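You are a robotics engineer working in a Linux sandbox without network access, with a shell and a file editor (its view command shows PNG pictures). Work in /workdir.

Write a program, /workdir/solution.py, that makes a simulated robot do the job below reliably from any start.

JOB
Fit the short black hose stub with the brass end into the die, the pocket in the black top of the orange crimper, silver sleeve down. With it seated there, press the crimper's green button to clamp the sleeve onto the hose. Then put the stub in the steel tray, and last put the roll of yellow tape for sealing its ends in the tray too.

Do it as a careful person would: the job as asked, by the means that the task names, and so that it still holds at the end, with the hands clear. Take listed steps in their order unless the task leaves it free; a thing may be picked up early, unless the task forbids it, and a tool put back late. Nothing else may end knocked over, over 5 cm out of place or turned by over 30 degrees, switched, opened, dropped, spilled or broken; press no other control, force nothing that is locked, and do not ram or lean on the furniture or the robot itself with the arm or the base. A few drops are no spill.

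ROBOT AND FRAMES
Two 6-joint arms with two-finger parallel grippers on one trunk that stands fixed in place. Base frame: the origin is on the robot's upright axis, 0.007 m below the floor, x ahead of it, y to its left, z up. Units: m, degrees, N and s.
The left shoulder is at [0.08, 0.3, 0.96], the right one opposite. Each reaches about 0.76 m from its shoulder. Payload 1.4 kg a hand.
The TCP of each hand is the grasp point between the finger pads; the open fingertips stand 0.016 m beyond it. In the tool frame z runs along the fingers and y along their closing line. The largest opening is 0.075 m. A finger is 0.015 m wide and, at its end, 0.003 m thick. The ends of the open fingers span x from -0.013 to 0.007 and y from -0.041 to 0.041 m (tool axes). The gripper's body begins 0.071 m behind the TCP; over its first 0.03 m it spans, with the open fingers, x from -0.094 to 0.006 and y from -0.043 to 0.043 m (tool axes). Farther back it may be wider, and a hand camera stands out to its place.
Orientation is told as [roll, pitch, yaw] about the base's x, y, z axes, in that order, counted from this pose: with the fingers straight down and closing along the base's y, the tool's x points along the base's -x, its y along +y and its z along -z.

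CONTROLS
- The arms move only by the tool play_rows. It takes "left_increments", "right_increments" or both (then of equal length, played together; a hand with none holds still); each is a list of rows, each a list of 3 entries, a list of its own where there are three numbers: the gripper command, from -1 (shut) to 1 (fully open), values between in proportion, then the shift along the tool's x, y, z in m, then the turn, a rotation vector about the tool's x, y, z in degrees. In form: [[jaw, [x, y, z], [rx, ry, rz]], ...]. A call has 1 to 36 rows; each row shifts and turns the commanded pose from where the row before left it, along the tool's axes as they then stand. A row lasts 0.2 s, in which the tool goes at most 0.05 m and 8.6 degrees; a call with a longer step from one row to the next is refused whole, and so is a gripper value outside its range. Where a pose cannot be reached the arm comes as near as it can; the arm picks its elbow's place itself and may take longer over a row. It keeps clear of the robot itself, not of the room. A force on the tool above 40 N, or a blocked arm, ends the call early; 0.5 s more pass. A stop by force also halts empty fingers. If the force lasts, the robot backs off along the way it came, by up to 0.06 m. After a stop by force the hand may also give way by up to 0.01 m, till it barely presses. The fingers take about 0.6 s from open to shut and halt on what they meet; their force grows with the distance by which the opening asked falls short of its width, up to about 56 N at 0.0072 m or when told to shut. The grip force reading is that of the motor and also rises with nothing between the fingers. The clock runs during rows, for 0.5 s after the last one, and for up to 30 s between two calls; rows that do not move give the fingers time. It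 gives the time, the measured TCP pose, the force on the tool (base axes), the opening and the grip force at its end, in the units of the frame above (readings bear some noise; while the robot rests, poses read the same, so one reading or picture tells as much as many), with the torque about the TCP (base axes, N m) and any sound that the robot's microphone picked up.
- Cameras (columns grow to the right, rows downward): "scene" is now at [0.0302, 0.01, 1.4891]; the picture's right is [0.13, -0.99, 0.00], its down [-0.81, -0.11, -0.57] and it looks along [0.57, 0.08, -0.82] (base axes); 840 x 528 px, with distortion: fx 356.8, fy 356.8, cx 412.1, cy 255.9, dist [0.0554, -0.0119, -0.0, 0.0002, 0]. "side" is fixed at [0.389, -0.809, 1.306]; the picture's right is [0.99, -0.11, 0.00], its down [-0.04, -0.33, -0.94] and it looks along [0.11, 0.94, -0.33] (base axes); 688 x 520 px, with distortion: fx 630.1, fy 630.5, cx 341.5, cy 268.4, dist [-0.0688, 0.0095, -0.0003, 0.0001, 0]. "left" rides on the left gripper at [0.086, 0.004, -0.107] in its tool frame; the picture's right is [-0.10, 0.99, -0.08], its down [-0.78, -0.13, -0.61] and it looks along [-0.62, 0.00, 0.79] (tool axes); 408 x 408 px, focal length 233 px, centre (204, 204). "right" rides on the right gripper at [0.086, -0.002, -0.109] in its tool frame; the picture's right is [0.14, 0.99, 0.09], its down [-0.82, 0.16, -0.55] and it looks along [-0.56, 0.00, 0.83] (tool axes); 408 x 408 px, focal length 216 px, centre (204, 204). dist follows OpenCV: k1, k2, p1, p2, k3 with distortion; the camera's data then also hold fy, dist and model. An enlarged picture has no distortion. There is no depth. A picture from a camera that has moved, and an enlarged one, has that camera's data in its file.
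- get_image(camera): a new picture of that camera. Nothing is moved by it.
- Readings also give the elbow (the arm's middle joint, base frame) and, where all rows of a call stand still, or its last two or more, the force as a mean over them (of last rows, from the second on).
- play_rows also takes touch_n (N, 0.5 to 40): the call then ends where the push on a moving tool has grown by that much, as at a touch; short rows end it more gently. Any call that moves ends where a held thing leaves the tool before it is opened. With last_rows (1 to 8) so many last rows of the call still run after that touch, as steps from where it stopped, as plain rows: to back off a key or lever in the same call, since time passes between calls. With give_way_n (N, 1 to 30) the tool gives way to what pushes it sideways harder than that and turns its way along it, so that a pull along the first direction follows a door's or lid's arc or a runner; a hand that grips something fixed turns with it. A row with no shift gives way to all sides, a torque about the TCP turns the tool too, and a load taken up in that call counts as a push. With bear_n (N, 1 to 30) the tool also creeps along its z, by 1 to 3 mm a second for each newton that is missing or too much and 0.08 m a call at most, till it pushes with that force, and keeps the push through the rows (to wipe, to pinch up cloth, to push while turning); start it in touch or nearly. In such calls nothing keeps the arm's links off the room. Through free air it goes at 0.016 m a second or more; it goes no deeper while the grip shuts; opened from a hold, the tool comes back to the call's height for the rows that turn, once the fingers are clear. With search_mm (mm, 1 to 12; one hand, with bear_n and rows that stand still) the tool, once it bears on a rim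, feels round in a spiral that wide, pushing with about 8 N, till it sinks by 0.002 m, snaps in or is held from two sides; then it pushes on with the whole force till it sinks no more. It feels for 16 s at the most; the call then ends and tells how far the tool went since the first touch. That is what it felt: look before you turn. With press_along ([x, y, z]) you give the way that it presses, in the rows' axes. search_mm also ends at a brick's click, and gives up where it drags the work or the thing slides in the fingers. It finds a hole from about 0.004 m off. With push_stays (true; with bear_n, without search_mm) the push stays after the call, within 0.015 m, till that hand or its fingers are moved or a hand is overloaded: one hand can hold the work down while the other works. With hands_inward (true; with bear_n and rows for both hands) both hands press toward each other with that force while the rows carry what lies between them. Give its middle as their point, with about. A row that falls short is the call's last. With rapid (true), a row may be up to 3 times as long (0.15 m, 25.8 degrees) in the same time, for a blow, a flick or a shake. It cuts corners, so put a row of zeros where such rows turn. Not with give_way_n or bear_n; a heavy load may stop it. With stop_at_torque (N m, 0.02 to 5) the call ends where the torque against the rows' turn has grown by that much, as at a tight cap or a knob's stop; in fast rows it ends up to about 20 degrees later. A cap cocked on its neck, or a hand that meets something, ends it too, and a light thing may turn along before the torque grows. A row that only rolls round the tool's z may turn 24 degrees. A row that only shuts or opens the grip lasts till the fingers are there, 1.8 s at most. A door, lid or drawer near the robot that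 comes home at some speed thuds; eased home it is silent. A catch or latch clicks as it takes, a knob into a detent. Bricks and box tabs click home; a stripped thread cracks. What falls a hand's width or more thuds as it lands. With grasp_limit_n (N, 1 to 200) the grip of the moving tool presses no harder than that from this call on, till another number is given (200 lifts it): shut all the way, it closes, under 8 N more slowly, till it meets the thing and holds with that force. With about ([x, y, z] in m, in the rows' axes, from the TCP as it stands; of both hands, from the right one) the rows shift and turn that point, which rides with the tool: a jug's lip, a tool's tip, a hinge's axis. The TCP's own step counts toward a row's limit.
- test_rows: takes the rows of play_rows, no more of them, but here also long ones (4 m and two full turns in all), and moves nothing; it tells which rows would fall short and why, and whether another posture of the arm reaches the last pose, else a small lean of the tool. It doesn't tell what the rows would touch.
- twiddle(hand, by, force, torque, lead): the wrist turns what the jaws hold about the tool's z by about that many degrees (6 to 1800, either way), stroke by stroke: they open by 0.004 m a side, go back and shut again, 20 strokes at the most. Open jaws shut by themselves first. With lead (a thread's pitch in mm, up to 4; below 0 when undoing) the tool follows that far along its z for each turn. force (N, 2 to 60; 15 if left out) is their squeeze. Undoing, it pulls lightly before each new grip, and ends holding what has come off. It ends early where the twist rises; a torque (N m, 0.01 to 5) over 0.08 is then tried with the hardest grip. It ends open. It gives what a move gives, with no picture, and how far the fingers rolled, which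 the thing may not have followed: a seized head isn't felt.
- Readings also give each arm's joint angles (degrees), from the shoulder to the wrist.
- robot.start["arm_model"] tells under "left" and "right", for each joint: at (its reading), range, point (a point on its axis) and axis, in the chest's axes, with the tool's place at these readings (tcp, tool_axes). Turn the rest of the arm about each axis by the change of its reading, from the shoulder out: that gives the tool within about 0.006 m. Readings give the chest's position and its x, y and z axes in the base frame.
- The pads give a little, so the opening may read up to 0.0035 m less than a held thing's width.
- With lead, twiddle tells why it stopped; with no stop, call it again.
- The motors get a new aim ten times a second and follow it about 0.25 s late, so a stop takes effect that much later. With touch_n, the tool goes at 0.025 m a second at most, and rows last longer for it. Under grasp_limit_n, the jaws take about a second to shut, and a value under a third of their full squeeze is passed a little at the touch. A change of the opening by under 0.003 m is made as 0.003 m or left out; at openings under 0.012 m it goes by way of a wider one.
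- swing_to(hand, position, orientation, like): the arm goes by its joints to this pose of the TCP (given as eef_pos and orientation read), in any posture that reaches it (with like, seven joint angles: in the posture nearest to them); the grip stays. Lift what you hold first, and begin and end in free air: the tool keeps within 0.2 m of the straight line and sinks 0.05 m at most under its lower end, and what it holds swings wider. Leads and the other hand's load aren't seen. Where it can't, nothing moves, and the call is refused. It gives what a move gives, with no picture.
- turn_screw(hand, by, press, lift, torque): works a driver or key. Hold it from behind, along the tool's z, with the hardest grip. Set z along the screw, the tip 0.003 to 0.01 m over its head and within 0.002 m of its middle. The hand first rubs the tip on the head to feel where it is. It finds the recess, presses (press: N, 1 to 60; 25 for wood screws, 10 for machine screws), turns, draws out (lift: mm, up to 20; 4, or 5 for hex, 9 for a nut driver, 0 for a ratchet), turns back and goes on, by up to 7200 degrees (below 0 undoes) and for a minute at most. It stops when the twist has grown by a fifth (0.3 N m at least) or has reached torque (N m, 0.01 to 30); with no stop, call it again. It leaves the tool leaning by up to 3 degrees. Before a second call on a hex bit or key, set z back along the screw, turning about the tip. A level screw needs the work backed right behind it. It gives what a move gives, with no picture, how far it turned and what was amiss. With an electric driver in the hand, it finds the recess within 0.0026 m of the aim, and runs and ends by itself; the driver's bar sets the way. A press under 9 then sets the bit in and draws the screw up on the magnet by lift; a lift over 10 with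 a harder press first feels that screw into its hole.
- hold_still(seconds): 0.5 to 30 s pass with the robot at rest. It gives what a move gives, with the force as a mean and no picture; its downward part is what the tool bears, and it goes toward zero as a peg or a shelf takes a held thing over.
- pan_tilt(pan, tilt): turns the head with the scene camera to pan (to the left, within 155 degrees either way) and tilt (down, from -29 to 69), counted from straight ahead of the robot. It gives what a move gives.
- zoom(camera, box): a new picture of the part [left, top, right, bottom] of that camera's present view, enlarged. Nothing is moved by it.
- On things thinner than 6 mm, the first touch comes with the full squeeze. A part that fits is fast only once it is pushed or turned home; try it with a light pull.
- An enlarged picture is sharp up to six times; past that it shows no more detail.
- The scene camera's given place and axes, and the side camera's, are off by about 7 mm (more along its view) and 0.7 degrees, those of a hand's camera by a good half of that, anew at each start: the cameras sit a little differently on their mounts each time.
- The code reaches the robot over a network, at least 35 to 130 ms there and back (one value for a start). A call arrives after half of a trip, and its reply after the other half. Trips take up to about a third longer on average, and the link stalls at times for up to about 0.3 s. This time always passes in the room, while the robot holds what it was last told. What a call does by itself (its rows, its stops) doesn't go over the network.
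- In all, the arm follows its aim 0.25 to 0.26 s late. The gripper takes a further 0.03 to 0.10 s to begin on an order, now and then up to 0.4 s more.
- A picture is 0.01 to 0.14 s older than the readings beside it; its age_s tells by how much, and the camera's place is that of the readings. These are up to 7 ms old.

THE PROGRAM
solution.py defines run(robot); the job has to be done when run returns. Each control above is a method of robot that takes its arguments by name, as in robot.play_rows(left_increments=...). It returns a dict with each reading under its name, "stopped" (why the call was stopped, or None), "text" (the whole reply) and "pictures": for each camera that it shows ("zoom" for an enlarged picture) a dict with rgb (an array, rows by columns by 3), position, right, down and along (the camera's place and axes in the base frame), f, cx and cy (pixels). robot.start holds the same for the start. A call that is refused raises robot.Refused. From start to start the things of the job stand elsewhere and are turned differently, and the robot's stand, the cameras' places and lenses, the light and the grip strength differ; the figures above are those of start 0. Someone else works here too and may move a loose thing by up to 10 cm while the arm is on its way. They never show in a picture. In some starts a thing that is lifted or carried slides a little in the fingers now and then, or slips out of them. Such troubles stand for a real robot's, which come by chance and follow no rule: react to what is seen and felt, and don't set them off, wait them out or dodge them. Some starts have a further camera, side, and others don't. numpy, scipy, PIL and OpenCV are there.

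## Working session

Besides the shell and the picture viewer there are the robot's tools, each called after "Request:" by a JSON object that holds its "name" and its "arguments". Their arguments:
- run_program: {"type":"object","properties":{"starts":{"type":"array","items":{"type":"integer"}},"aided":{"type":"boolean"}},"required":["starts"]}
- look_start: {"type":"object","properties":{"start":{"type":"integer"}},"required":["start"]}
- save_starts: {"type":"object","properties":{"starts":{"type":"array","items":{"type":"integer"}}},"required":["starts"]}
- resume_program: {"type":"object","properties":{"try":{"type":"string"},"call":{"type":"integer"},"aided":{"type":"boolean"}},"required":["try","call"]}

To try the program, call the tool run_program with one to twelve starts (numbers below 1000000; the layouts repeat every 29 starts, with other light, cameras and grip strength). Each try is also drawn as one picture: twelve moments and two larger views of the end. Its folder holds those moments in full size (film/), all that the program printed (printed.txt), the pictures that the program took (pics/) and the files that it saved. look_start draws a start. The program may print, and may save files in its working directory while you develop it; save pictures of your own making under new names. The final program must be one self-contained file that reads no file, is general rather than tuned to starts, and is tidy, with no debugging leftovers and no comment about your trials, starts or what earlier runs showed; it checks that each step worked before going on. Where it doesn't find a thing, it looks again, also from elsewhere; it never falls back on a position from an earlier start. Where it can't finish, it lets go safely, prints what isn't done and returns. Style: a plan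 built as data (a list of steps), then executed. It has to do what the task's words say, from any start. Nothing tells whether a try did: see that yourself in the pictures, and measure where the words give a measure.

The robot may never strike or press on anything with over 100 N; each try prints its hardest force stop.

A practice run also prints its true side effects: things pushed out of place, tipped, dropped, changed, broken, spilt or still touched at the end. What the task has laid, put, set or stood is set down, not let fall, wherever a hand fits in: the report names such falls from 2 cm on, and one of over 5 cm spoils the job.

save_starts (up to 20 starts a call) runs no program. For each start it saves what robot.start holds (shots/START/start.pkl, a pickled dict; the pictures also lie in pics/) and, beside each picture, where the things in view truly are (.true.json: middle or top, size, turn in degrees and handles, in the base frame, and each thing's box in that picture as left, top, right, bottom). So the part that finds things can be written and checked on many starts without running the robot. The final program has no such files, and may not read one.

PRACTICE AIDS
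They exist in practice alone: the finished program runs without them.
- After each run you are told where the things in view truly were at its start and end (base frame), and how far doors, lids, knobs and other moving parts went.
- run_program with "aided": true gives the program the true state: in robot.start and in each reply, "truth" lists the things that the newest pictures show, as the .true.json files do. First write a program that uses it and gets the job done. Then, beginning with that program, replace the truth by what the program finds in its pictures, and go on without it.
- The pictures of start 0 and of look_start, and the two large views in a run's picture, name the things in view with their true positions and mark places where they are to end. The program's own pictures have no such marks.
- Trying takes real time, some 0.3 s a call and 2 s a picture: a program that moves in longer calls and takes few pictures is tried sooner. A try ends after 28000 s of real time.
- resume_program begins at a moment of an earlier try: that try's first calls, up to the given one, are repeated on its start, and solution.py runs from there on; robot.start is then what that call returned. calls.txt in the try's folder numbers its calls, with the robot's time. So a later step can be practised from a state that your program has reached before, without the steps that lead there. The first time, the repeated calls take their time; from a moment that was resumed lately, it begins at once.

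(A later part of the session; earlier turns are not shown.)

```bash
cd /workdir && wc src/*.py && cat src/h_job.py
```

```text
   99   321  2680 src/a_head.py
  140   764  6481 src/b_view.py
  161   857  6847 src/c_crimper.py
  155  1050  8506 src/d_stub.py
  127   856  6432 src/e_things.py
   48   219  1624 src/ee_kinds.py
   72   463  3346 src/f_arm.py
  241  1254 11313 src/g_robot.py
  108   593  4961 src/gg_room.py
  779  3582 31383 src/h_job.py
 1930  9959 83573 total


# ----------------------------------------------------------------------- job

USUAL_BENCH_HEIGHT = 0.88
HEAD_AIMS = [(8, 48), (-15, 44), (30, 46), (8, 36)]
SIGHTING_POSES = {
    "right": [((-0.33, -0.10, 0.24), 35, 0), ((-0.25, -0.14, 0.24), 65, 0), ((-0.30, -0.20, 0.26), 50, 20)],
    "left": [((-0.29, 0.25, 0.24), 35, -35), ((-0.20, 0.24, 0.25), 55, -50), ((-0.28, 0.30, 0.28), 45, -45)],
}
WATCHING_POSES = [((-0.20, 0.27, 0.25), 50, -55), ((-0.25, 0.27, 0.27), 45, -45)]
TRAY_MATCH, CRIMPER_MATCH = 0.48, 0.55


class Job:
    """The robot and what it knows of the bench."""

    def __init__(self, robot):
        self.link = Link(robot)
        self.head = Head(self.link)
        self.left, self.right = self.arms = Arm(self.link, "left"), Arm(self.link, "right")
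        self.crimper = self.holder = self.tray = self.drill_press = None
        self.lying = {STUB: None, TAPE: None}
        self.tray_view = None    # the picture in which the tray was last found
        self.watch = None        # correction of the left camera's pose while it watches the die
        self.press = None        # pose of the hand that holds the button in

    @property
    def bench(self):
        return self.crimper.p[2]

    def other(self, arm):
        return self.right if arm is self.left else self.left

    def carrier(self):
        return next((arm for arm in self.arms if arm.holds()), None)

    def free_arms(self):
        return [arm for arm in self.arms if not arm.holds()]

    def crimper_corners(self):
        return self.crimper.out(np.vstack([part.corners for part in CRIMPER]))

    def beside_crimper(self, arm, point, pitch, yaw):
        """A pose given in the crimper's frame, drawn toward the arm till it is in reach."""
        pose = self.crimper @ Pose(point, tool_axes(pitch, yaw))
        for _ in range(40):
            if arm.spare_reach(pose) > 0.02:
                return pose
            pose = pose.shifted(0.01 * unit(flat(arm.base - pose.p)))
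        raise Trouble(f"the {arm.hand} arm cannot come near the crimper")

    def room(self, without=None):
        boxes = [(self.crimper, part.corners.min(0), part.corners.max(0)) for part in CRIMPER[:4]]
        boxes += [(self.holder, [-0.02, y - 0.02, 0], [0.02, y + 0.02, 0.036]) for y in (-0.064, 0, 0.064)]
        boxes += [(pose, kind.shape.min(0), kind.shape.max(0))
                  for kind, pose in self.lying.items() if kind is not without]
        x, y = TRAY_HALF
        for low, high in (((-x, -y), (x, 0.004 - y)), ((-x, y - 0.004), (x, y)),
                          ((-x, -y), (0.004 - x, y)), ((x - 0.004, -y), (x, y))):
            boxes.append((self.tray, [*low, 0], [*high, TRAY_RIM]))
        if self.drill_press is not None:
            boxes.append((self.crimper, *self.drill_press))
        return Room(self.bench, [box for box in boxes if box[0] is not None])

    def move(self, arm, goal):
        if arm is self.left:
            self.watch = None
        move(arm, self.room(), goal)

    def park(self, *arms):
        for arm in arms:
            if norm(arm.pose().p - parked(arm).p) > 0.04:
                self.move(arm, parked(arm))


def round_arm(arm, outward, reach, height, pitch):
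    """A pose that points away from the arm's base, swung outward from straight ahead."""
    yaw = outward * arm.side
    return Pose(arm.base + rot("z", yaw) @ [reach, 0, height], tool_axes(pitch, yaw))


def parked(arm):
    return round_arm(arm, 45, 0.28, 0.16, 45)


def stub_ends(stub):
    return along_stub(stub, np.array([0, STUB_LENGTH]))


# ------------------------------------------------------------ steps: set-up

def check_hand_cameras(job):
    for arm in job.arms:
        now = arm.pose()
        arm.travel(Pose([min(now.p[0], 0.3), now.p[1], max(now.p[2], 1.0)], now.R))
        best = 0.3
        for outward, pitch in ((0, 80), (-20, 95), (0, 60)):
            arm.travel(round_arm(arm, outward, 0.32, 0.2, pitch))
            tips = [[0.007, y, z] for y in (-0.045, 0.045) for z in (FINGERTIP, -0.03)]
            view = arm.look(arm.pose().out(tips), 0.08)
            view.pose = arm.given_mount
            mount, fit = fit_mount(view, arm.opening())
            if fit > best:
                arm.mount, best = mount, fit
            if best > 0.5:
                break
        arm.travel(parked(arm))


def find_crimper(job):
    for aim in HEAD_AIMS:
        job.crimper = guess_crimper(job.head.turn_to(*aim), USUAL_BENCH_HEIGHT)
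        if job.crimper is None:
            continue
        view = job.head.look(job.crimper_corners(), 0.06)
        if align_to_crimper(view, job.crimper, 0.06, 5.0) > CRIMPER_MATCH:
            seen = view.given @ view.pose.inverse() @ job.crimper
            level = Pose(seen.p, rot("z", bearing(seen.R[:, 0])))
            job.head.correction = view.given.inverse() @ level @ job.crimper.inverse() @ view.pose
            job.crimper = level
            return
    raise Trouble("the crimper is not to be seen")


def calibrate_arms(job):
    for arm in job.arms:
        for place in SIGHTING_POSES[arm.hand]:
            if len(arm.sightings) < 2:
                arm.travel(job.beside_crimper(arm, *place))
                view = arm.look(job.crimper_corners())
                if align_to_crimper(view, job.crimper, 0.02, 5.0) > CRIMPER_MATCH:
                    arm.learn(view, job.crimper.out(UP * DIE_FLOOR))
        arm.travel(parked(arm))
        if not arm.sightings:
            raise Trouble(f"the {arm.hand} hand's camera does not make out the crimper")


# ----------------------------------------------------- steps: finding things

def overviews(job):
    """Pictures of the bench with the arms out of the way: as the head stands, then with it turned."""
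    job.park(*job.free_arms())
    home = job.head.aim
    yield job.head.look()
    for aim in HEAD_AIMS[1:]:
        view = job.head.turn_to(*aim)
        job.head.turn_to(*home)
        yield view


def locate_tray(job):
    for view in overviews(job):
        job.drill_press = job.drill_press or find_drill_press(view, job.crimper)
        tray, score = find_tray(view, job.crimper.out([-0.15, 0.25, 0]), 0.45)
        if score > TRAY_MATCH:
            job.tray, job.tray_view = tray, view
            return
    raise Trouble("the tray is not to be seen")


def locate_tape(job):
    job.lying[TAPE] = None
    for view in overviews(job):
        tape, score = find_tape(view, job.bench)
        if score > TAPE.match / 2:
            tape, (score,) = fit_tape([job.head.look(square(tape.p, 0.06))], tape, [0.004, 0.004, 0.0005], 1.0)
            if score > TAPE.match:
                job.lying[TAPE] = tape
                return
    raise Trouble("the roll of tape is not to be seen")


def look_from_aside(job, arm, points):
    """A hand camera's picture of these points, from well above the bench."""
    offset = np.mean(points, 0) - arm.base
    reach = np.clip(norm(flat(offset)) - 0.2, 0.25, 0.4)
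    job.move(arm, round_arm(arm, bearing(offset) * arm.side, reach, job.bench + 0.25 - arm.base[2], 35))
    return arm.look(points, 0.3)


def locate_stub(job):
    job.lying[STUB] = None
    for view in overviews(job):
        for likeness in stub_likenesses(view, job.crimper):
            close = job.head.look(stub_ends(likeness), 0.08)
            likeness, (score,) = fit_stub([close], likeness, 0.008, 6.0)
            arms = sorted(job.arms, key=lambda arm: norm(likeness.p - arm.base))
            for arm in arms if score > STUB.match else ():
                stub, scores = find_stub(close, look_from_aside(job, arm, stub_ends(likeness)), likeness, job.bench)
                job.park(arm)
                if min(scores) > STUB.match:
                    job.lying[STUB] = stub
                    return
    raise Trouble("the hose stub is not to be seen")


def survey_bench(job):
    locate_tray(job)
    locate_tape(job)
    locate_stub(job)
    if lean_of(job.lying[STUB]) < 15:
        job.holder = Pose([*job.lying[STUB].p[:2], job.bench], job.crimper.R)


# ------------------------------------------------- taking up and setting down

def shortfall(value, wanted, scale):
    return (max(wanted - value, 0) / scale) ** 2


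def awkwardness(arm, pose):
    """A drawback for a wrist that is bent or rolled far, and for a stretched elbow."""
    joints, reach = arm.solve(pose)
    return (shortfall(-joints[3], -55, 25) + (joints[4] / 60) ** 2 + (joints[5] / 300) ** 2
            + shortfall(reach, 0.028, 0.02))


def resting(pose, points, height):
    """The pose, raised or lowered till the lowest of its points is at that height."""
    return pose.shifted(UP * (height - pose.out(points)[:, 2].min()))


def check_hold(arm):
    if not arm.holds():
        raise Trouble(f"the {arm.kind.name} slipped out of the fingers")


def see_load(arm):
    """Measure how a load sits in the fingers, by the hand's own camera; gives how far it has slid."""
    check_hold(arm)
    kind, guess = arm.kind, arm.pose() @ arm.load
    view = arm.look(guess.out(kind.shape), 0.25)
    fits = [kind.fit([view], guess, shift, lean) for shift, lean in ((0.004, 3.0), (0.012, 12.0))]
    seen, (score,) = fits[int(fits[1][1][0] > fits[0][1][0] + 0.03)]
    if score < 0.8 * kind.match:
        return 0.0
    arm.load = arm.pose().inverse() @ seen
    return norm(seen.out(kind.shape) - guess.out(kind.shape)).max()


def take(job, arm, kind, grasp):
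    """Grip a thing, correcting the planned grasp by the hand's camera on the way in, and lift it."""
    thing, back = job.lying[kind], way_back(job, grasp)
    in_die = is_seated(job, thing)
    job.park(job.other(arm))
    arm.grip(kind.opening)
    job.move(arm, grasp.shifted(0.06 * back))
    job.lying[kind] = None
    if in_die:
        grasp, thing = grasp.shifted(arm.offset_at_die), thing.shifted(arm.offset_at_die)
    for distance in (0.045, kind.near, kind.near):
        arm.go(grasp.shifted(distance * back), 0.01, 0.004)
        view = arm.look(thing.out(kind.shape), 0.2)
        seen, (score,) = kind.fit([view], thing, 0.006, 0.5 if in_die else 2.0)
        shift = seen.out(thing.into(grasp.p)) - grasp.p
        if in_die:    # with the sleeve hidden, the picture does not tell the distance
            ray = unit(along_stub(seen, BRASS_START) - view.pose.p)
            shift -= ray * (shift @ ray)
        if score < kind.match or norm(shift) > 0.025:
            arm.slide(grasp.shifted(0.06 * back))
            raise Trouble(f"the {kind.name} is no longer where it was")
        grasp, thing = grasp.shifted(shift), thing.shifted(shift)
        arm.go(grasp.shifted(distance * back), 0.01, 0.003)
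        if distance == kind.near and norm(shift) < 0.007:
            break
    arm.slide(grasp, 0.006)
    if abs(arm.grip(0, kind.force) - kind.width) > 0.008:
        let_go(job, arm, kind.opening)
        raise Trouble(f"the fingers missed the {kind.name}")
    arm.kind, arm.load = kind, arm.pose().inverse() @ thing
    arm.follow([raised(arm, grasp, rise, thing.p) for rise in np.arange(0.01, 0.071, 0.01)])
    see_load(arm)


def take_with_either_hand(job, kind, plan_grasp):
    """Take a thing with the hand that has the better grasp; gives that arm."""
    grasps = {arm: plan_grasp(job, arm) for arm in job.arms}
    arm = min(job.arms, key=lambda arm: grasps[arm].cost)
    if grasps[arm].pose is None:
        job.lying[kind] = None
        raise Trouble(f"the {kind.name} is out of reach")
    take(job, arm, kind, grasps[arm].pose)
    return arm


def tilted_into_reach(arm, pose, pivot, spare):
    """The pose, tilted back about a point till the arm has that much reach to spare."""
    for tilt in range(25):
        back = turn(-tilt * rot("z", arm.facing(pivot))[:, 1])
        tilted = Pose(pivot + back @ (pose.p - pivot), back @ pose.R)
        joints, reach = arm.solve(tilted)
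        if reach > spare and joints[3] < JOINT_HIGH[3] - 2:
            return tilted
    return pose


def raised(arm, pose, rise, pivot):
    """The pose lifted without stretching the elbow further, as the readings drift when it is nearly straight."""
    spare = np.clip(arm.solve(pose)[1] - 0.002, 0.002, 0.03)
    return tilted_into_reach(arm, pose.shifted(UP * rise), pivot + UP * rise, spare)


def way_back(job, pose):
    """The direction in which a hand leaves what it has held: backward, and near the bench also upward."""
    return unit(UP * (pose.p[2] < job.bench + 0.06) - pose.R[:, 2])


def let_go(job, arm, opening):
    """Hand the load's weight over, open the fingers and draw them back."""
    arm.load = None
    arm.stay()
    arm.slide(arm.aimed())
    arm.grip(opening)
    arm.slide(arm.aimed().shifted(0.06 * way_back(job, arm.aimed())), 0.012)


def plan_place(job, arm, kind, load, area, half, drawback):
    """A hand's pose in which its load rests on a level area with these half sides."""
    points = load.out(kind.shape)
    hand = Pose(points.mean(0), kind.resting_axes(load)).inverse()
    lowest = np.vstack([fingertips(kind.width), points])

    def option(x, y, heading, roll, incline):
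        axes = rot("z", heading) @ rot("y", incline * 7) @ rot("x", roll * kind.roll)
        pose = resting(area @ Pose([x, y, 0], axes) @ hand, lowest, area.p[2])
        inset = (half - np.abs(area.into(pose.out(points))[:, :2])).min()
        return pose, (shortfall(inset, 0.022, 0.008) + 0.6 * (roll ** 2 + incline ** 2)
                      + awkwardness(arm, pose) + drawback(pose @ load))

    bounds = [*((0.03 - side, side - 0.03) for side in half), (-200, 200), (-1, 1), (-1, 1)]
    return choose_pose(arm, job.room(kind), hand_shapes(kind.release, points), option, bounds, -0.2)


def plan_tray_place(job, arm, kind, load):
    def crowding(thing):
        """Counts against leaving no corner of the tray free."""
        spots = job.tray.out(square(0, np.array([0.068, 0.028, 0])))
        return shortfall(norm(flat(spots[:, None] - thing.out(kind.shape))).min(1).max(), 0.063, 0.02)

    return plan_place(job, arm, kind, load, job.tray.shifted(UP * TRAY_FLOOR), TRAY_HALF, crowding)


def hover_over(job, arm, plan):
    """Carry a load over its place, planning that anew till neither the load nor the tray has moved."""
    job.park(job.other(arm))
    only_hidden = False
    for _ in range(5):
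        check_hold(arm)
        place = plan(job, arm, arm.kind, arm.load).pose
        if place is None:
            return None
        job.move(arm, raised(arm, place, 0.07, place.p))
        arm.go(raised(arm, place, 0.05, place.p), 0.01, 0.004)
        if see_load(arm) < 0.007:
            if only_hidden or tray_has_stayed(job.tray_view, job.head.look(), job.tray):
< truncated lines 369-408 >
...nch(job, arm, drawback=lambda pose: 0.0):
    """Set a load down on the free strip of the bench in front of the crimper."""
    strip = job.crimper @ Pose([-0.205, 0.1, 0], np.eye(3))
    plan = functools.partial(plan_place, area=strip, half=np.array([0.105, 0.34]), drawback=drawback)
    place = hover_over(job, arm, plan)
    if place is None:
        raise Trouble("no free place on the bench is in reach")
    set_down(job, arm, place)


def in_tray(job, kind, pose):
    places = job.tray.into(pose.out(kind.shape))
    return np.all(np.abs(places[:, :2]) < TRAY_HALF + 0.005) and places[:, 2].mean() < TRAY_RIM


def lay_in_tray(job):
    """Set the load down in the tray; False if the hand that has it does not reach."""
    arm = job.carrier()
    if arm is None:
        raise Trouble("it slipped out of the fingers")
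    place = hover_over(job, arm, plan_tray_place)
    if place is not None:
        set_down(job, arm, place)
    return place is not None


# ------------------------------------------------------------ steps: the die

GRASP_LEVEL = 0.095
GRASP_PITCH = 80.0


def stub_grasp(around, pitch, level, beyond):
    """A hand's pose in the stub's frame; with a pitch below 0 its camera is at the brass end."""
    axes = tool_axes(pitch, around)
    return Pose(UP * level - beyond * axes[:, 2], axes)


def grasp_drawback(job, arm, hand, beyond):
    """Counts against fingers that come near the bench or the brass, and against a shallow grip."""
    stub = job.lying[STUB]
    clearance = (stub @ hand).out(fingertips(STUB.width))[:, 2].min() - stub.out(STUB.shape)[:, 2].min()
    brass = hand.into(UP * BRASS_START)
    return (shortfall(clearance, 0.001, 0.0015) + shortfall(max(brass @ FINGER_BACK, brass[0] + 0.01), 0.026, 0.005)
            + (beyond / 0.006) ** 2 + awkwardness(arm, stub @ hand))


def plan_die_grasp(job, arm):
    """A grasp in which the stub can go straight on into the die."""
    def option(around, pitch, level, beyond):
        hand = stub_grasp(around, pitch, level, beyond)
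        pose, seated = job.lying[STUB] @ hand, over_die(job, hand.inverse(), DIE_FLOOR)
        return pose, (grasp_drawback(job, arm, hand, beyond) + ((pitch - GRASP_PITCH) / 14) ** 2
                      + ((level - GRASP_LEVEL) / 0.02) ** 2 + (lean_of(seated @ hand.inverse()) / 4) ** 2)

    bounds = [(-200, 200), (60, 98), (0.085, 0.11), (0, 0.009)]
    return choose_pose(arm, job.room(STUB), hand_shapes(STUB.opening), option, bounds)


def plan_stub_grasp(job, arm):
    """Any good grasp on the hose."""
    def option(around, pitch, level, beyond):
        pitch += np.copysign(40, pitch)
        hand = stub_grasp(around, pitch, level, beyond)
        return job.lying[STUB] @ hand, (grasp_drawback(job, arm, hand, beyond)
                                        + ((abs(pitch) - 90) / 25) ** 2 + ((level - 0.08) / 0.03) ** 2)

    bounds = [(-200, 200), (-100, 100), (0.052, 0.112), (0, 0.011)]
    return choose_pose(arm, job.room(STUB), hand_shapes(STUB.opening), option, bounds, -0.5)


def turn_stub_over(job, arm, taker):
    """Lay the stub on the bench so that the taker gets a good grasp of it."""
    def drawback(stub):
        above = stub.R.T @ UP
        pose = stub @ stub_grasp(bearing(-above), 90, GRASP_LEVEL, 0.006)
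        return awkwardness(taker, pose) + shortfall(taker.spare_reach(pose), 0.03, 0.05)

    lay_on_bench(job, arm, lambda stub: np.sqrt(drawback(stub)))
    locate_stub(job)


def over_die(job, load, height):
    """The pose that holds the stub upright over the die, the hand turned out of the head's view."""
    arm = job.right
    foot = job.crimper.out(UP * height)
    spare = 0.73 - norm(flat(foot - arm.base - arm.error[6:9]))
    foot = foot + np.clip(spare / 6, -0.002, 0) * job.crimper.R[:, 0]
    axes = tool_axes(GRASP_PITCH, arm.facing(foot) + np.clip(spare * 500, 0, 15))
    axes = turn_between(axes @ load.R[:, 2], UP) @ axes
    return tilted_into_reach(arm, Pose(foot - axes @ load.p, axes), foot, 0.002)


def suits_die(job, arm):
    """Whether a hand holds the stub so that it can seat it."""
    if arm is not job.right or arm.load.R[0, 2] > -0.6:
        return False
    pose = over_die(job, arm.load, DIE_FLOOR)
    return arm.spare_reach(pose) > -0.002 and job.room().leeway(hand_shapes(STUB.opening), pose).min() > 0


def pick_up_stub(job):
    for _ in range(5):
        arm = job.carrier()
        if arm is not None and suits_die(job, arm):
            return
        if arm is not None:
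            turn_stub_over(job, arm, job.right)
        if job.lying[STUB] is None:
            locate_stub(job)
        grasp = plan_die_grasp(job, job.right).pose
        if grasp is None:
            take_with_either_hand(job, STUB, plan_stub_grasp)
        else:
            take(job, job.right, STUB, grasp)
    raise Trouble("no grasp suits the die")


def watch_die(job):
    """Set the left hand's camera up as a second view of the die."""
    for place in WATCHING_POSES:
        if job.watch is None:
            job.move(job.left, job.beside_crimper(job.left, *place))
            view = job.left.look(job.crimper_corners())
            if align_to_crimper(view, job.crimper, 0.006, 1.5) > CRIMPER_MATCH:
                job.watch = view.given.inverse() @ view.pose
    if job.watch is None:
        raise Trouble("the left hand's camera does not make out the crimper")


def watch_stub(job, guess):
    """The pose of the stub at the die, from the head's and the left hand's cameras."""
    aside = job.left.look(stub_ends(guess), 0.1)
    aside.pose = aside.given @ job.watch
    views = [job.head.look(stub_ends(guess), 0.06), aside]
    for view in views:
        hide_hand(view, job.right)
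    for shift, lean in ((0.006, 3.0), (0.015, 8.0)):
        stub, scores = fit_stub(views, guess, shift, lean)
        if np.mean(scores) > STUB.match:
            return stub
    raise Trouble("the stub is not to be made out at the die")


def is_seated(job, stub):
    foot = job.crimper.into(stub.p)
    return np.abs(foot[:2]).max() < 0.01 and abs(foot[2] - DIE_FLOOR) < 0.006


def seat_stub(job):
    arm = job.right

    def lower_to(height):
        aim = over_die(job, arm.load, height)
        foot = aim.out(arm.load.p)
        if height > DIE_RIM:
            arm.go(aim, 0.008)
        else:
            arm.slide(aim, 0.005)
        check_hold(arm)
        stub = watch_stub(job, arm.pose() @ arm.load)
        arm.load = arm.pose().inverse() @ stub
        return stub.p - foot

    try:
        watch_die(job)
        see_load(arm)
        job.move(arm, over_die(job, arm.load, DIE_RIM + 0.045))
        see_load(arm)
        gripped = along_stub(arm.load, GRASP_LEVEL)
        for height, tolerance in ((DIE_RIM + 0.03, 0.008), (DIE_RIM + 0.008, 0.0022)):
            for _ in range(5):
                if norm(flat(lower_to(height))) < tolerance:
                    break
        if lower_to(DIE_RIM - 0.016)[2] > 0.011:
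            raise Trouble("the sleeve caught on the die's edge")
        for depth in (0.006, 0.01):
            lower_to(DIE_FLOOR - depth)
            if is_seated(job, arm.pose() @ arm.load):
                job.lying[STUB] = arm.pose() @ arm.load
                arm.offset_at_die = arm.pose().out(gripped) - along_stub(job.lying[STUB], GRASP_LEVEL)
                let_go(job, arm, STUB.opening)
                return
        raise Trouble("the stub did not go home in the die")
    finally:
        if arm.holds():
            foot = arm.aimed().out(arm.load.p)
            arm.slide(raised(arm, arm.aimed(), max(job.bench + DIE_RIM + 0.045 - foot[2], 0), foot), 0.01)


def check_seat(job):
    expected, job.lying[STUB] = job.lying[STUB], None
    stub = watch_stub(job, expected)
    job.lying[STUB] = stub
    if not is_seated(job, stub) or lean_of(stub) > 5:
        raise Trouble("the stub does not stand straight in the die")


# --------------------------------------------------------- steps: the button

SHUT_TIP = np.array([0.001, 0.0, FINGERTIP])
CLAMPING_TRAVEL = 0.009


def face_button(job):
    """Bring the shut fingertips in front of the button."""
    arm, inward = job.right, job.crimper.R[:, 0]
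    face = job.crimper.out(BUTTON_FACE + [0.006, 0, 0.002])

    def option(pitch, yaw, roll):
        axes = job.crimper.R @ tool_axes(pitch, yaw) @ rot("z", roll)
        return Pose(face - axes @ SHUT_TIP, axes), ((90 - pitch) / 50) ** 2 + (yaw / 25) ** 2

    job.press = choose_pose(arm, job.room(), hand_shapes(0.0), option, [(45, 80), (-20, 20), (-100, -50)]).pose
    if job.press is None:
        raise Trouble("the button is out of reach")
    arm.grip(0)
    job.move(arm, job.press.shifted(-0.05 * inward))
    arm.go(job.press.shifted(-0.02 * inward))


def press_button(job):
    """Hold the button in till the jaw has been seen to clamp the sleeve."""
    arm, inward = job.right, job.crimper.R[:, 0]
    die = square(job.crimper.out([0, -0.04, DIE_RIM]), 0.05)
    at_rest = job.head.look(die)

    def clamps(seconds):
        job.link.call("hold_still", seconds=seconds)
        return jaw_travel(at_rest, job.head.look(die), job.crimper) > CLAMPING_TRAVEL

    for depth in (0.002, 0.007, 0.013, 0.02, 0.028):
        free = arm.slide(job.press.shifted(depth * inward), 0.004)
        clamped = clamps(1.0) and clamps(3.0)
        if clamped or not free:
            break
    arm.slide(job.press.shifted(-0.05 * inward), 0.012)
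    if not clamped:
        raise Trouble("the jaw did not close on the sleeve")


# ----------------------------------------------------------- steps: the tray

def plan_tray_grasp(job, arm):
    """A grasp of the stub, with the cost of laying it in the tray on top."""
    grasp = plan_stub_grasp(job, arm)
    if grasp.pose is None:
        return grasp
    place = plan_tray_place(job, arm, STUB, grasp.pose.inverse() @ job.lying[STUB])
    return Choice(grasp.pose, grasp.cost + min(place.cost, 40))


def take_stub(job):
    if job.carrier() is None:
        if job.lying[STUB] is None:
            locate_stub(job)
        take_with_either_hand(job, STUB, plan_tray_grasp)


def lay_stub_in_tray(job):
    if not lay_in_tray(job):
        arm = job.carrier()
        turn_stub_over(job, arm, job.other(arm))
        raise Trouble("the other hand has to take it on")


def see_stub_in_tray(job):
    """The stub's pose if the head's camera shows it flat on the tray's floor, else None."""
    view = job.head.look(square(job.tray.p, 0.16))
    for likeness in stub_likenesses(view, job.crimper):
        foot, top = view.at_height(view.pixels(stub_ends(likeness)), job.bench + TRAY_FLOOR + STUB_RADIUS)
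        if abs(norm(top - foot) - STUB_LENGTH) < 0.008:
            stub, (score,) = fit_stub([view], axis_pose(foot, top - foot), [0.004, 0.004, 0.001], 1.0)
            if score > STUB.match and in_tray(job, STUB, stub):
                return stub
    return None


def check_stub_in_tray(job):
    locate_tray(job)
    job.lying[STUB] = see_stub_in_tray(job)
    if job.lying[STUB] is None:
        locate_stub(job)
        if not in_tray(job, STUB, job.lying[STUB]):
            raise Trouble("the stub is not in the tray")


def plan_tape_grasp(job, arm):
    """A grasp across the roll, with a tilt that will do over the tray as well."""
    room = job.room(TAPE)

    def option(heading, tilt, x, y, heading_in_tray):
        axes = tool_axes(tilt, 0)
        hand = resting(Pose(axes @ [0.002, 0, -0.006], axes), fingertips(FULL_OPENING), 0.0025)
        spot = Pose(job.tray.out([x, y, TRAY_FLOOR]), rot("z", heading_in_tray))
        grasp = job.lying[TAPE] @ Pose(np.zeros(3), rot("z", heading)) @ hand
        crowding = shortfall(room.gaps(spot.out(TAPE.shape)).min(), 0.014, 0.007)
        return grasp, spot @ hand, crowding + (tilt / 80) ** 2 + awkwardness(arm, grasp) + awkwardness(arm, spot @ hand)

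    bounds = [(-140, 140), (0, 50), (-0.07, 0.07), (-0.03, 0.03), (-140, 140)]
    return choose_pose(arm, room, hand_shapes(FULL_OPENING), option, bounds, -0.2)


def pick_up_tape(job):
    if job.carrier() is None:
        locate_tray(job)
        locate_tape(job)
        take_with_either_hand(job, TAPE, plan_tape_grasp)


def lay_tape_in_tray(job):
    if not lay_in_tray(job):
        lay_on_bench(job, job.carrier())
        raise Trouble("it has to be gripped anew")


def check_tape_in_tray(job):
    locate_tray(job)
    locate_tape(job)
    if not in_tray(job, TAPE, job.lying[TAPE]):
        raise Trouble("the roll is not in the tray")


def clear_hands(job):
    """Set down whatever is still held and bring both hands to the sides."""
    arm = job.carrier()
    if arm is not None:
        lay_on_bench(job, arm)
    job.park(*job.arms)


# ---------------------------------------------------------------------- plan

Step = collections.namedtuple("Step", "name action tries resume")

PLAN = [
    Step("check the hands' cameras", check_hand_cameras, 2, check_hand_cameras),
    Step("find the crimper", find_crimper, 2, find_crimper),
    Step("calibrate the arms", calibrate_arms, 2, calibrate_arms),
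    Step("find the tray, the tape and the stub", survey_bench, 2, survey_bench),
    Step("pick up the stub", pick_up_stub, 6, pick_up_stub),
    Step("seat the stub in the die", seat_stub, 6, pick_up_stub),
    Step("bring the hand to the button", face_button, 4, face_button),
    Step("see that the stub is seated", check_seat, 4, pick_up_stub),
    Step("press the green button", press_button, 3, face_button),
    Step("see that the stub stayed seated", check_seat, 3, pick_up_stub),
    Step("take the clamped stub", take_stub, 6, take_stub),
    Step("lay the stub in the tray", lay_stub_in_tray, 6, take_stub),
    Step("see that the stub is in the tray", check_stub_in_tray, 4, take_stub),
    Step("pick up the tape", pick_up_tape, 7, pick_up_tape),
    Step("lay the tape in the tray", lay_tape_in_tray, 6, pick_up_tape),
    Step("see that the tape is in the tray", check_tape_in_tray, 4, pick_up_tape),
    Step("clear the hands", clear_hands, 3, clear_hands),
]


def execute(job, plan):
    """Do the steps in turn, going back where one fails; gives those that are left undone."""
    actions = [step.action for step in plan]
    failures = collections.Counter()
    index = 0
    while index < len(plan):
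        step = plan[index]
        try:
            step.action(job)
        except (Trouble, ValueError, cv2.error) as trouble:
            print(f"Could not {step.name}: {trouble}.")
            failures[step] += 1
            if failures[step] >= step.tries:
                break
            index = actions.index(step.resume)
        else:
            print(f"Done: {step.name}.")
            index += 1
    return plan[index:]


def run(robot):
    job = Job(robot)
    undone = execute(job, PLAN)
    if undone:
        print("Not done: " + "; ".join(step.name for step in undone) + ".")
        if job.crimper is not None:
            execute(job, PLAN[-1:])
```

```bash
cd /workdir && cat src/d_stub.py src/ee_kinds.py
```

```text
# ----------------------------------------------------------------- hose stub
# Its frame: origin at the sleeve's end, z toward the brass end.

STUB_LENGTH = 0.150
STUB_RADIUS = 0.012
COLLAR_END = 0.0055
SLEEVE_END, SLEEVE_RADIUS, CRIMPED_RADIUS = 0.036, 0.0116, 0.0099
BRASS_START, BRASS_RADIUS = 0.1275, 0.0112
HOSE_MIDDLE, HOSE_RADIUS = 0.082, 0.0085
END_ON = 0.45    # sine of the angle to the line of sight under which a picture tells little


def along_stub(stub, distance):
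    return stub.p + np.multiply.outer(distance, stub.R[:, 2])


def lean_of(stub):
    return np.degrees(np.arccos(np.clip(stub.R[2, 2], -1, 1)))


def brassiness(rgb):
    r, g, b = np.moveaxis(rgb, -1, 0)
    hue = (g - b) / np.maximum(r - b, 1)
    return np.clip(((r - b) / (r + 10) - 0.25) / 0.3, 0, 1) * np.clip((hue - 0.2) / 0.15, 0, 1)


def blackness(rgb):
    high, low = rgb.max(-1), rgb.min(-1)
    return np.clip((130 - high) / 60, 0, 1) * np.clip((45 - (high - low)) / 20, 0, 1)


class StubsInView:
    """What a picture shows where stubs with these feet and axes would be; width is that of the edges sought."""

    def __init__(self, view, feet, axes, width):
        eye = view.pose.p - feet
        self.view, self.width = view, width
        self.eye_level = (eye * axes).sum(1)
        near = eye - axes * self.eye_level[:, None]
        self.broadside = norm(near) / norm(eye - axes * HOSE_MIDDLE)
        self.feet, self.axes, self.near = feet[:, None], axes[:, None], unit(near)[:, None]
        self.side = np.cross(self.axes, self.near)

    def surface(self, level, toward, aside):
        return self.feet + self.axes * level[..., None] + self.near * toward[..., None] + self.side * aside[..., None]

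    def edges(self, points, outward, lighter_outward):
        strength, lighter = self.view.contrast(points, outward, self.width)
        return (strength * np.where(lighter, 1, 0.4) if lighter_outward else strength).mean(1)

    def flanks(self, start, end, radius, count, dark=False):
        level, sign = np.repeat(np.linspace(start, end, count), 2), np.tile([-1.0, 1.0], count)
        return self.edges(self.surface(level, 0 * sign, radius * sign), self.side * sign[:, None], dark)

    def rim(self, level, from_above, from_below, light_side=0):
        radius = np.where(self.eye_level > level, from_above, from_below)[:, None]
        angle = np.radians([-35, -12, 12, 35])
        points = self.surface(np.full(4, level), radius * np.cos(angle), radius * np.sin(angle))
        return self.edges(points, self.axes * (light_side or 1), light_side != 0)

    def face(self, start, end, radius, count):
        level, angle = np.repeat(np.linspace(start, end, count), 2), np.tile([-0.6, 0.6], count)
        return self.view.colours(self.surface(level, radius * np.cos(angle), radius * np.sin(angle)))

    def sleeve_flanks(self, radius):
        return self.flanks(COLLAR_END + 0.003, SLEEVE_END - 0.003, radius, 4)


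def stub_score(view, feet, axes, width, bare):
    """How well stubs with these feet and axes match a picture, from 0 to 1; bare: nothing covers the hose."""
    stubs = StubsInView(view, feet, axes, width)
    edges = (0.29 * stubs.flanks(SLEEVE_END + 0.008, BRASS_START - 0.008, HOSE_RADIUS, 10, dark=True)
             + 0.10 * stubs.flanks(BRASS_START + 0.004, STUB_LENGTH - 0.004, BRASS_RADIUS, 3)
             + 0.11 * stubs.sleeve_flanks(STUB.sleeve_radius)
             + 0.04 * stubs.flanks(0.0015, COLLAR_END - 0.0015, STUB_RADIUS, 2)
             + 0.14 * stubs.rim(BRASS_START, BRASS_RADIUS, BRASS_RADIUS, light_side=1)
             + 0.08 * stubs.rim(STUB_LENGTH, -BRASS_RADIUS, BRASS_RADIUS)
             + 0.19 * stubs.rim(SLEEVE_END, HOSE_RADIUS, CRIMPED_RADIUS, light_side=-1)
             + 0.05 * stubs.rim(0.0, SLEEVE_RADIUS, -SLEEVE_RADIUS))
    nut = stubs.face(BRASS_START + 0.004, STUB_LENGTH - 0.004, BRASS_RADIUS, 3)
    hose = stubs.face(SLEEVE_END + 0.005 + width, BRASS_START - 0.005 - width, HOSE_RADIUS, 8)
    sleeve = stubs.face(0.018, SLEEVE_END - 0.004, CRIMPED_RADIUS, 2)
    brass = np.maximum(brassiness(nut), np.clip((nut[..., 1] - 225) / 30, 0, 0.8)).mean(1)
    uneven = np.clip(np.log(hose.max(-1) + TONE_FLOOR).reshape(-1, 8, 2).std(1).mean(1) - 0.04, 0, 0.2) * bare
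    not_silver = np.maximum(brassiness(sleeve), blackness(1.2 * sleeve)).mean(1) * (axes[:, 2] < 0.7)
    colouring = (0.4 + 0.6 * blackness(hose).mean(1)) * (1 - 1.3 * uneven) * (1 - 0.3 * not_silver ** 2)
    return (0.85 * edges + 0.15 * brass) * colouring * np.minimum(stubs.broadside / END_ON, 1)


def fit_stub(views, guess, shift, lean, bare=False):
    """The stub's pose near a guess (shift: along base x, y, z), and its score in each view."""
    middle = along_stub(guess, STUB_LENGTH / 2)

    def place(x):
        axes = unit(guess.R[:, 2] + np.radians(x[:, 3:]) @ guess.R[:, :2].T)
        return middle + x[:, :3] - axes * STUB_LENGTH / 2, axes

    def score(x, width):
        return sum(stub_score(view, *place(x), width, bare) for view in views)

    best, _ = search(score, np.r_[shift * np.ones(3), lean, lean], 0.004, 0.0006)
    feet, axes = place(best[None])
    stub = Pose(feet[0], turn_between(guess.R[:, 2], axes[0]) @ guess.R)
    return stub, [stub_score(view, feet, axes, 0.001, bare)[0] for view in views]


def likely_hose(view, crimper, before):
    """Pixels on the bench that are black, and part of a streak or new since an earlier picture."""
    bench = crimper.p[2]
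    breadth = 2 * HOSE_RADIUS * view.f / view.depth(view.at_height(view.size / 2, bench))
    tone = np.log(blur(view.rgb, 1.0).max(-1) + TONE_FLOOR)
    disc = cv2.getStructuringElement(cv2.MORPH_ELLIPSE, (2 * int(breadth) + 1,) * 2)
    streaks = np.minimum(cv2.morphologyEx(tone, cv2.MORPH_BLACKHAT, disc), 0.3)
    change = norm(view.tones(view.grid(1), 1.0) - before.tones(before.pixels(view.at_height(view.grid(1), bench)), 1.0))
    interest = blur((streaks + 3 * blur(np.minimum(change, 0.3), breadth)) * blackness(view.rgb), breadth / 4)
    pixels = view.grid(breadth / 2.5).reshape(-1, 2)
    x, y, _ = crimper.into(view.at_height(pixels, bench + 0.05)).T
    pixels = pixels[(np.abs(x + 0.1) < 0.3) & (np.abs(y - 0.1) < 0.55)]
    return pixels[np.argsort(-sample(interest, pixels))[:300]]


def stub_likenesses(view, crimper, before):
    """Poses of the stub that match one picture, the best first; their depth is still open."""
    pixels = likely_hose(view, crimper, before)
    ways = [rot("z", 137.5 * k) @ [np.sqrt(1 - z * z), 0, z] for k, z in enumerate(np.linspace(1, -0.4, 350))]
    feet = [view.at_height(pixels, crimper.p[2] + 0.015 + HOSE_MIDDLE * abs(way[2])) - HOSE_MIDDLE * way for way in ways]
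    axes = [np.tile(way, (len(pixels), 1)) for way in ways]
    scores = np.concatenate([stub_score(view, *stubs, 0.005, bare=True) for stubs in zip(feet, axes)])
    feet, axes = np.vstack(feet), np.vstack(axes)
    ends = view.pixels(np.stack([feet, feet + axes * STUB_LENGTH], 1))
    hoses = view.pixels(feet[:, None] + axes[:, None] * (HOSE_MIDDLE + np.array([[-0.025], [0.025]])))
    scores[np.isfinite(LABEL.hit(crimper.into(view.pose.p), view.rays(hoses) @ crimper.R)).all(1)] = 0
    likenesses = []
    for _ in range(10):
        best = scores.argmax()
        stub, (score,) = fit_stub([view], axis_pose(feet[best], axes[best]), 0.01, 12.0, bare=True)
        likenesses.append((stub, score))
        scores[norm(ends - ends[best]).max(1) < 0.025 * view.f] = 0
    likenesses.sort(key=lambda likeness: -likeness[1])
    return [stub for stub, score in likenesses[:3] if score > max(0.4, likenesses[0][1] - 0.08)]


def find_stub(views, likeness, bench):
    """A likeness from the first view at the depth and slant that all views bear out best, and its scores."""
    offset = along_stub(likeness, HOSE_MIDDLE) - views[0].pose.p
    across = unit(np.cross(np.cross(offset, likeness.R[:, 2]), offset))
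    height, slant, shift = (grid.reshape(-1, 1) for grid in np.meshgrid(
        np.arange(0.005, 0.17, 0.004), np.radians(np.arange(-65, 66, 5)), np.linspace(-0.012, 0.012, 7)))
    axes = across * np.cos(slant) + unit(offset) * np.sin(slant)
    feet = views[0].pose.p + offset * (bench + height - views[0].pose.p[2]) / offset[2] - axes * (HOSE_MIDDLE + shift)
    scores = sum(stub_score(view, feet, axes, 0.004, bare=True) for view in views)
    fits = [fit_stub(views, axis_pose(feet[k], axes[k]), 0.006, 6.0, bare=True) for k in np.argsort(-scores)[:9:4]]
    return max(fits, key=lambda fit: sum(fit[1]))


# ------------------------------------------------------ things that are carried

def tube(radius, length, around, along):
    return np.array([rot("z", angle) @ [radius, 0, level]
                     for angle in np.arange(around) * 360 / around for level in np.linspace(0, length, along)])


class Stub:
    """The hose stub, as the hands deal with it."""

    name = "stub"
    shape = tube(STUB_RADIUS, STUB_LENGTH, 8, 13)
    fit, match = staticmethod(fit_stub), 0.42
    opening, width, release, force = 0.046, 0.019, 0.034, 200
    near = 0.006              # distance from the grasp at which the hand's camera last corrects it
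    weight = 1.0              # as a multiple of the weight that SAG holds for
    roll = 45                 # how far it may be rolled aside as it is set down
    resting_height = 0.052    # its top stays under this height where it lies flat
    sleeve_radius = SLEEVE_RADIUS

    @staticmethod
    def resting_axes(load):
        """Axes in the tool frame that are level (x, y) and upright (z) where the held thing lies flat."""
        along = load.R[:, 2]
        across = unit(np.cross(along, UP))
        return np.column_stack([along, across, np.cross(along, across)])


class Tape:
    """The roll of tape, in the same terms."""

    name = "roll"
    shape = tube(TAPE_RADIUS, TAPE_HEIGHT, 20, 2)
    fit, match = staticmethod(fit_tape), 0.4
    opening, width, release, force = 0.075, 0.063, 0.075, 25
    near = 0.028
    weight = 0.2
    roll = 10
    resting_height = 0.038

    @staticmethod
    def resting_axes(load):
        return load.R


STUB, TAPE = Stub(), Tape()
```

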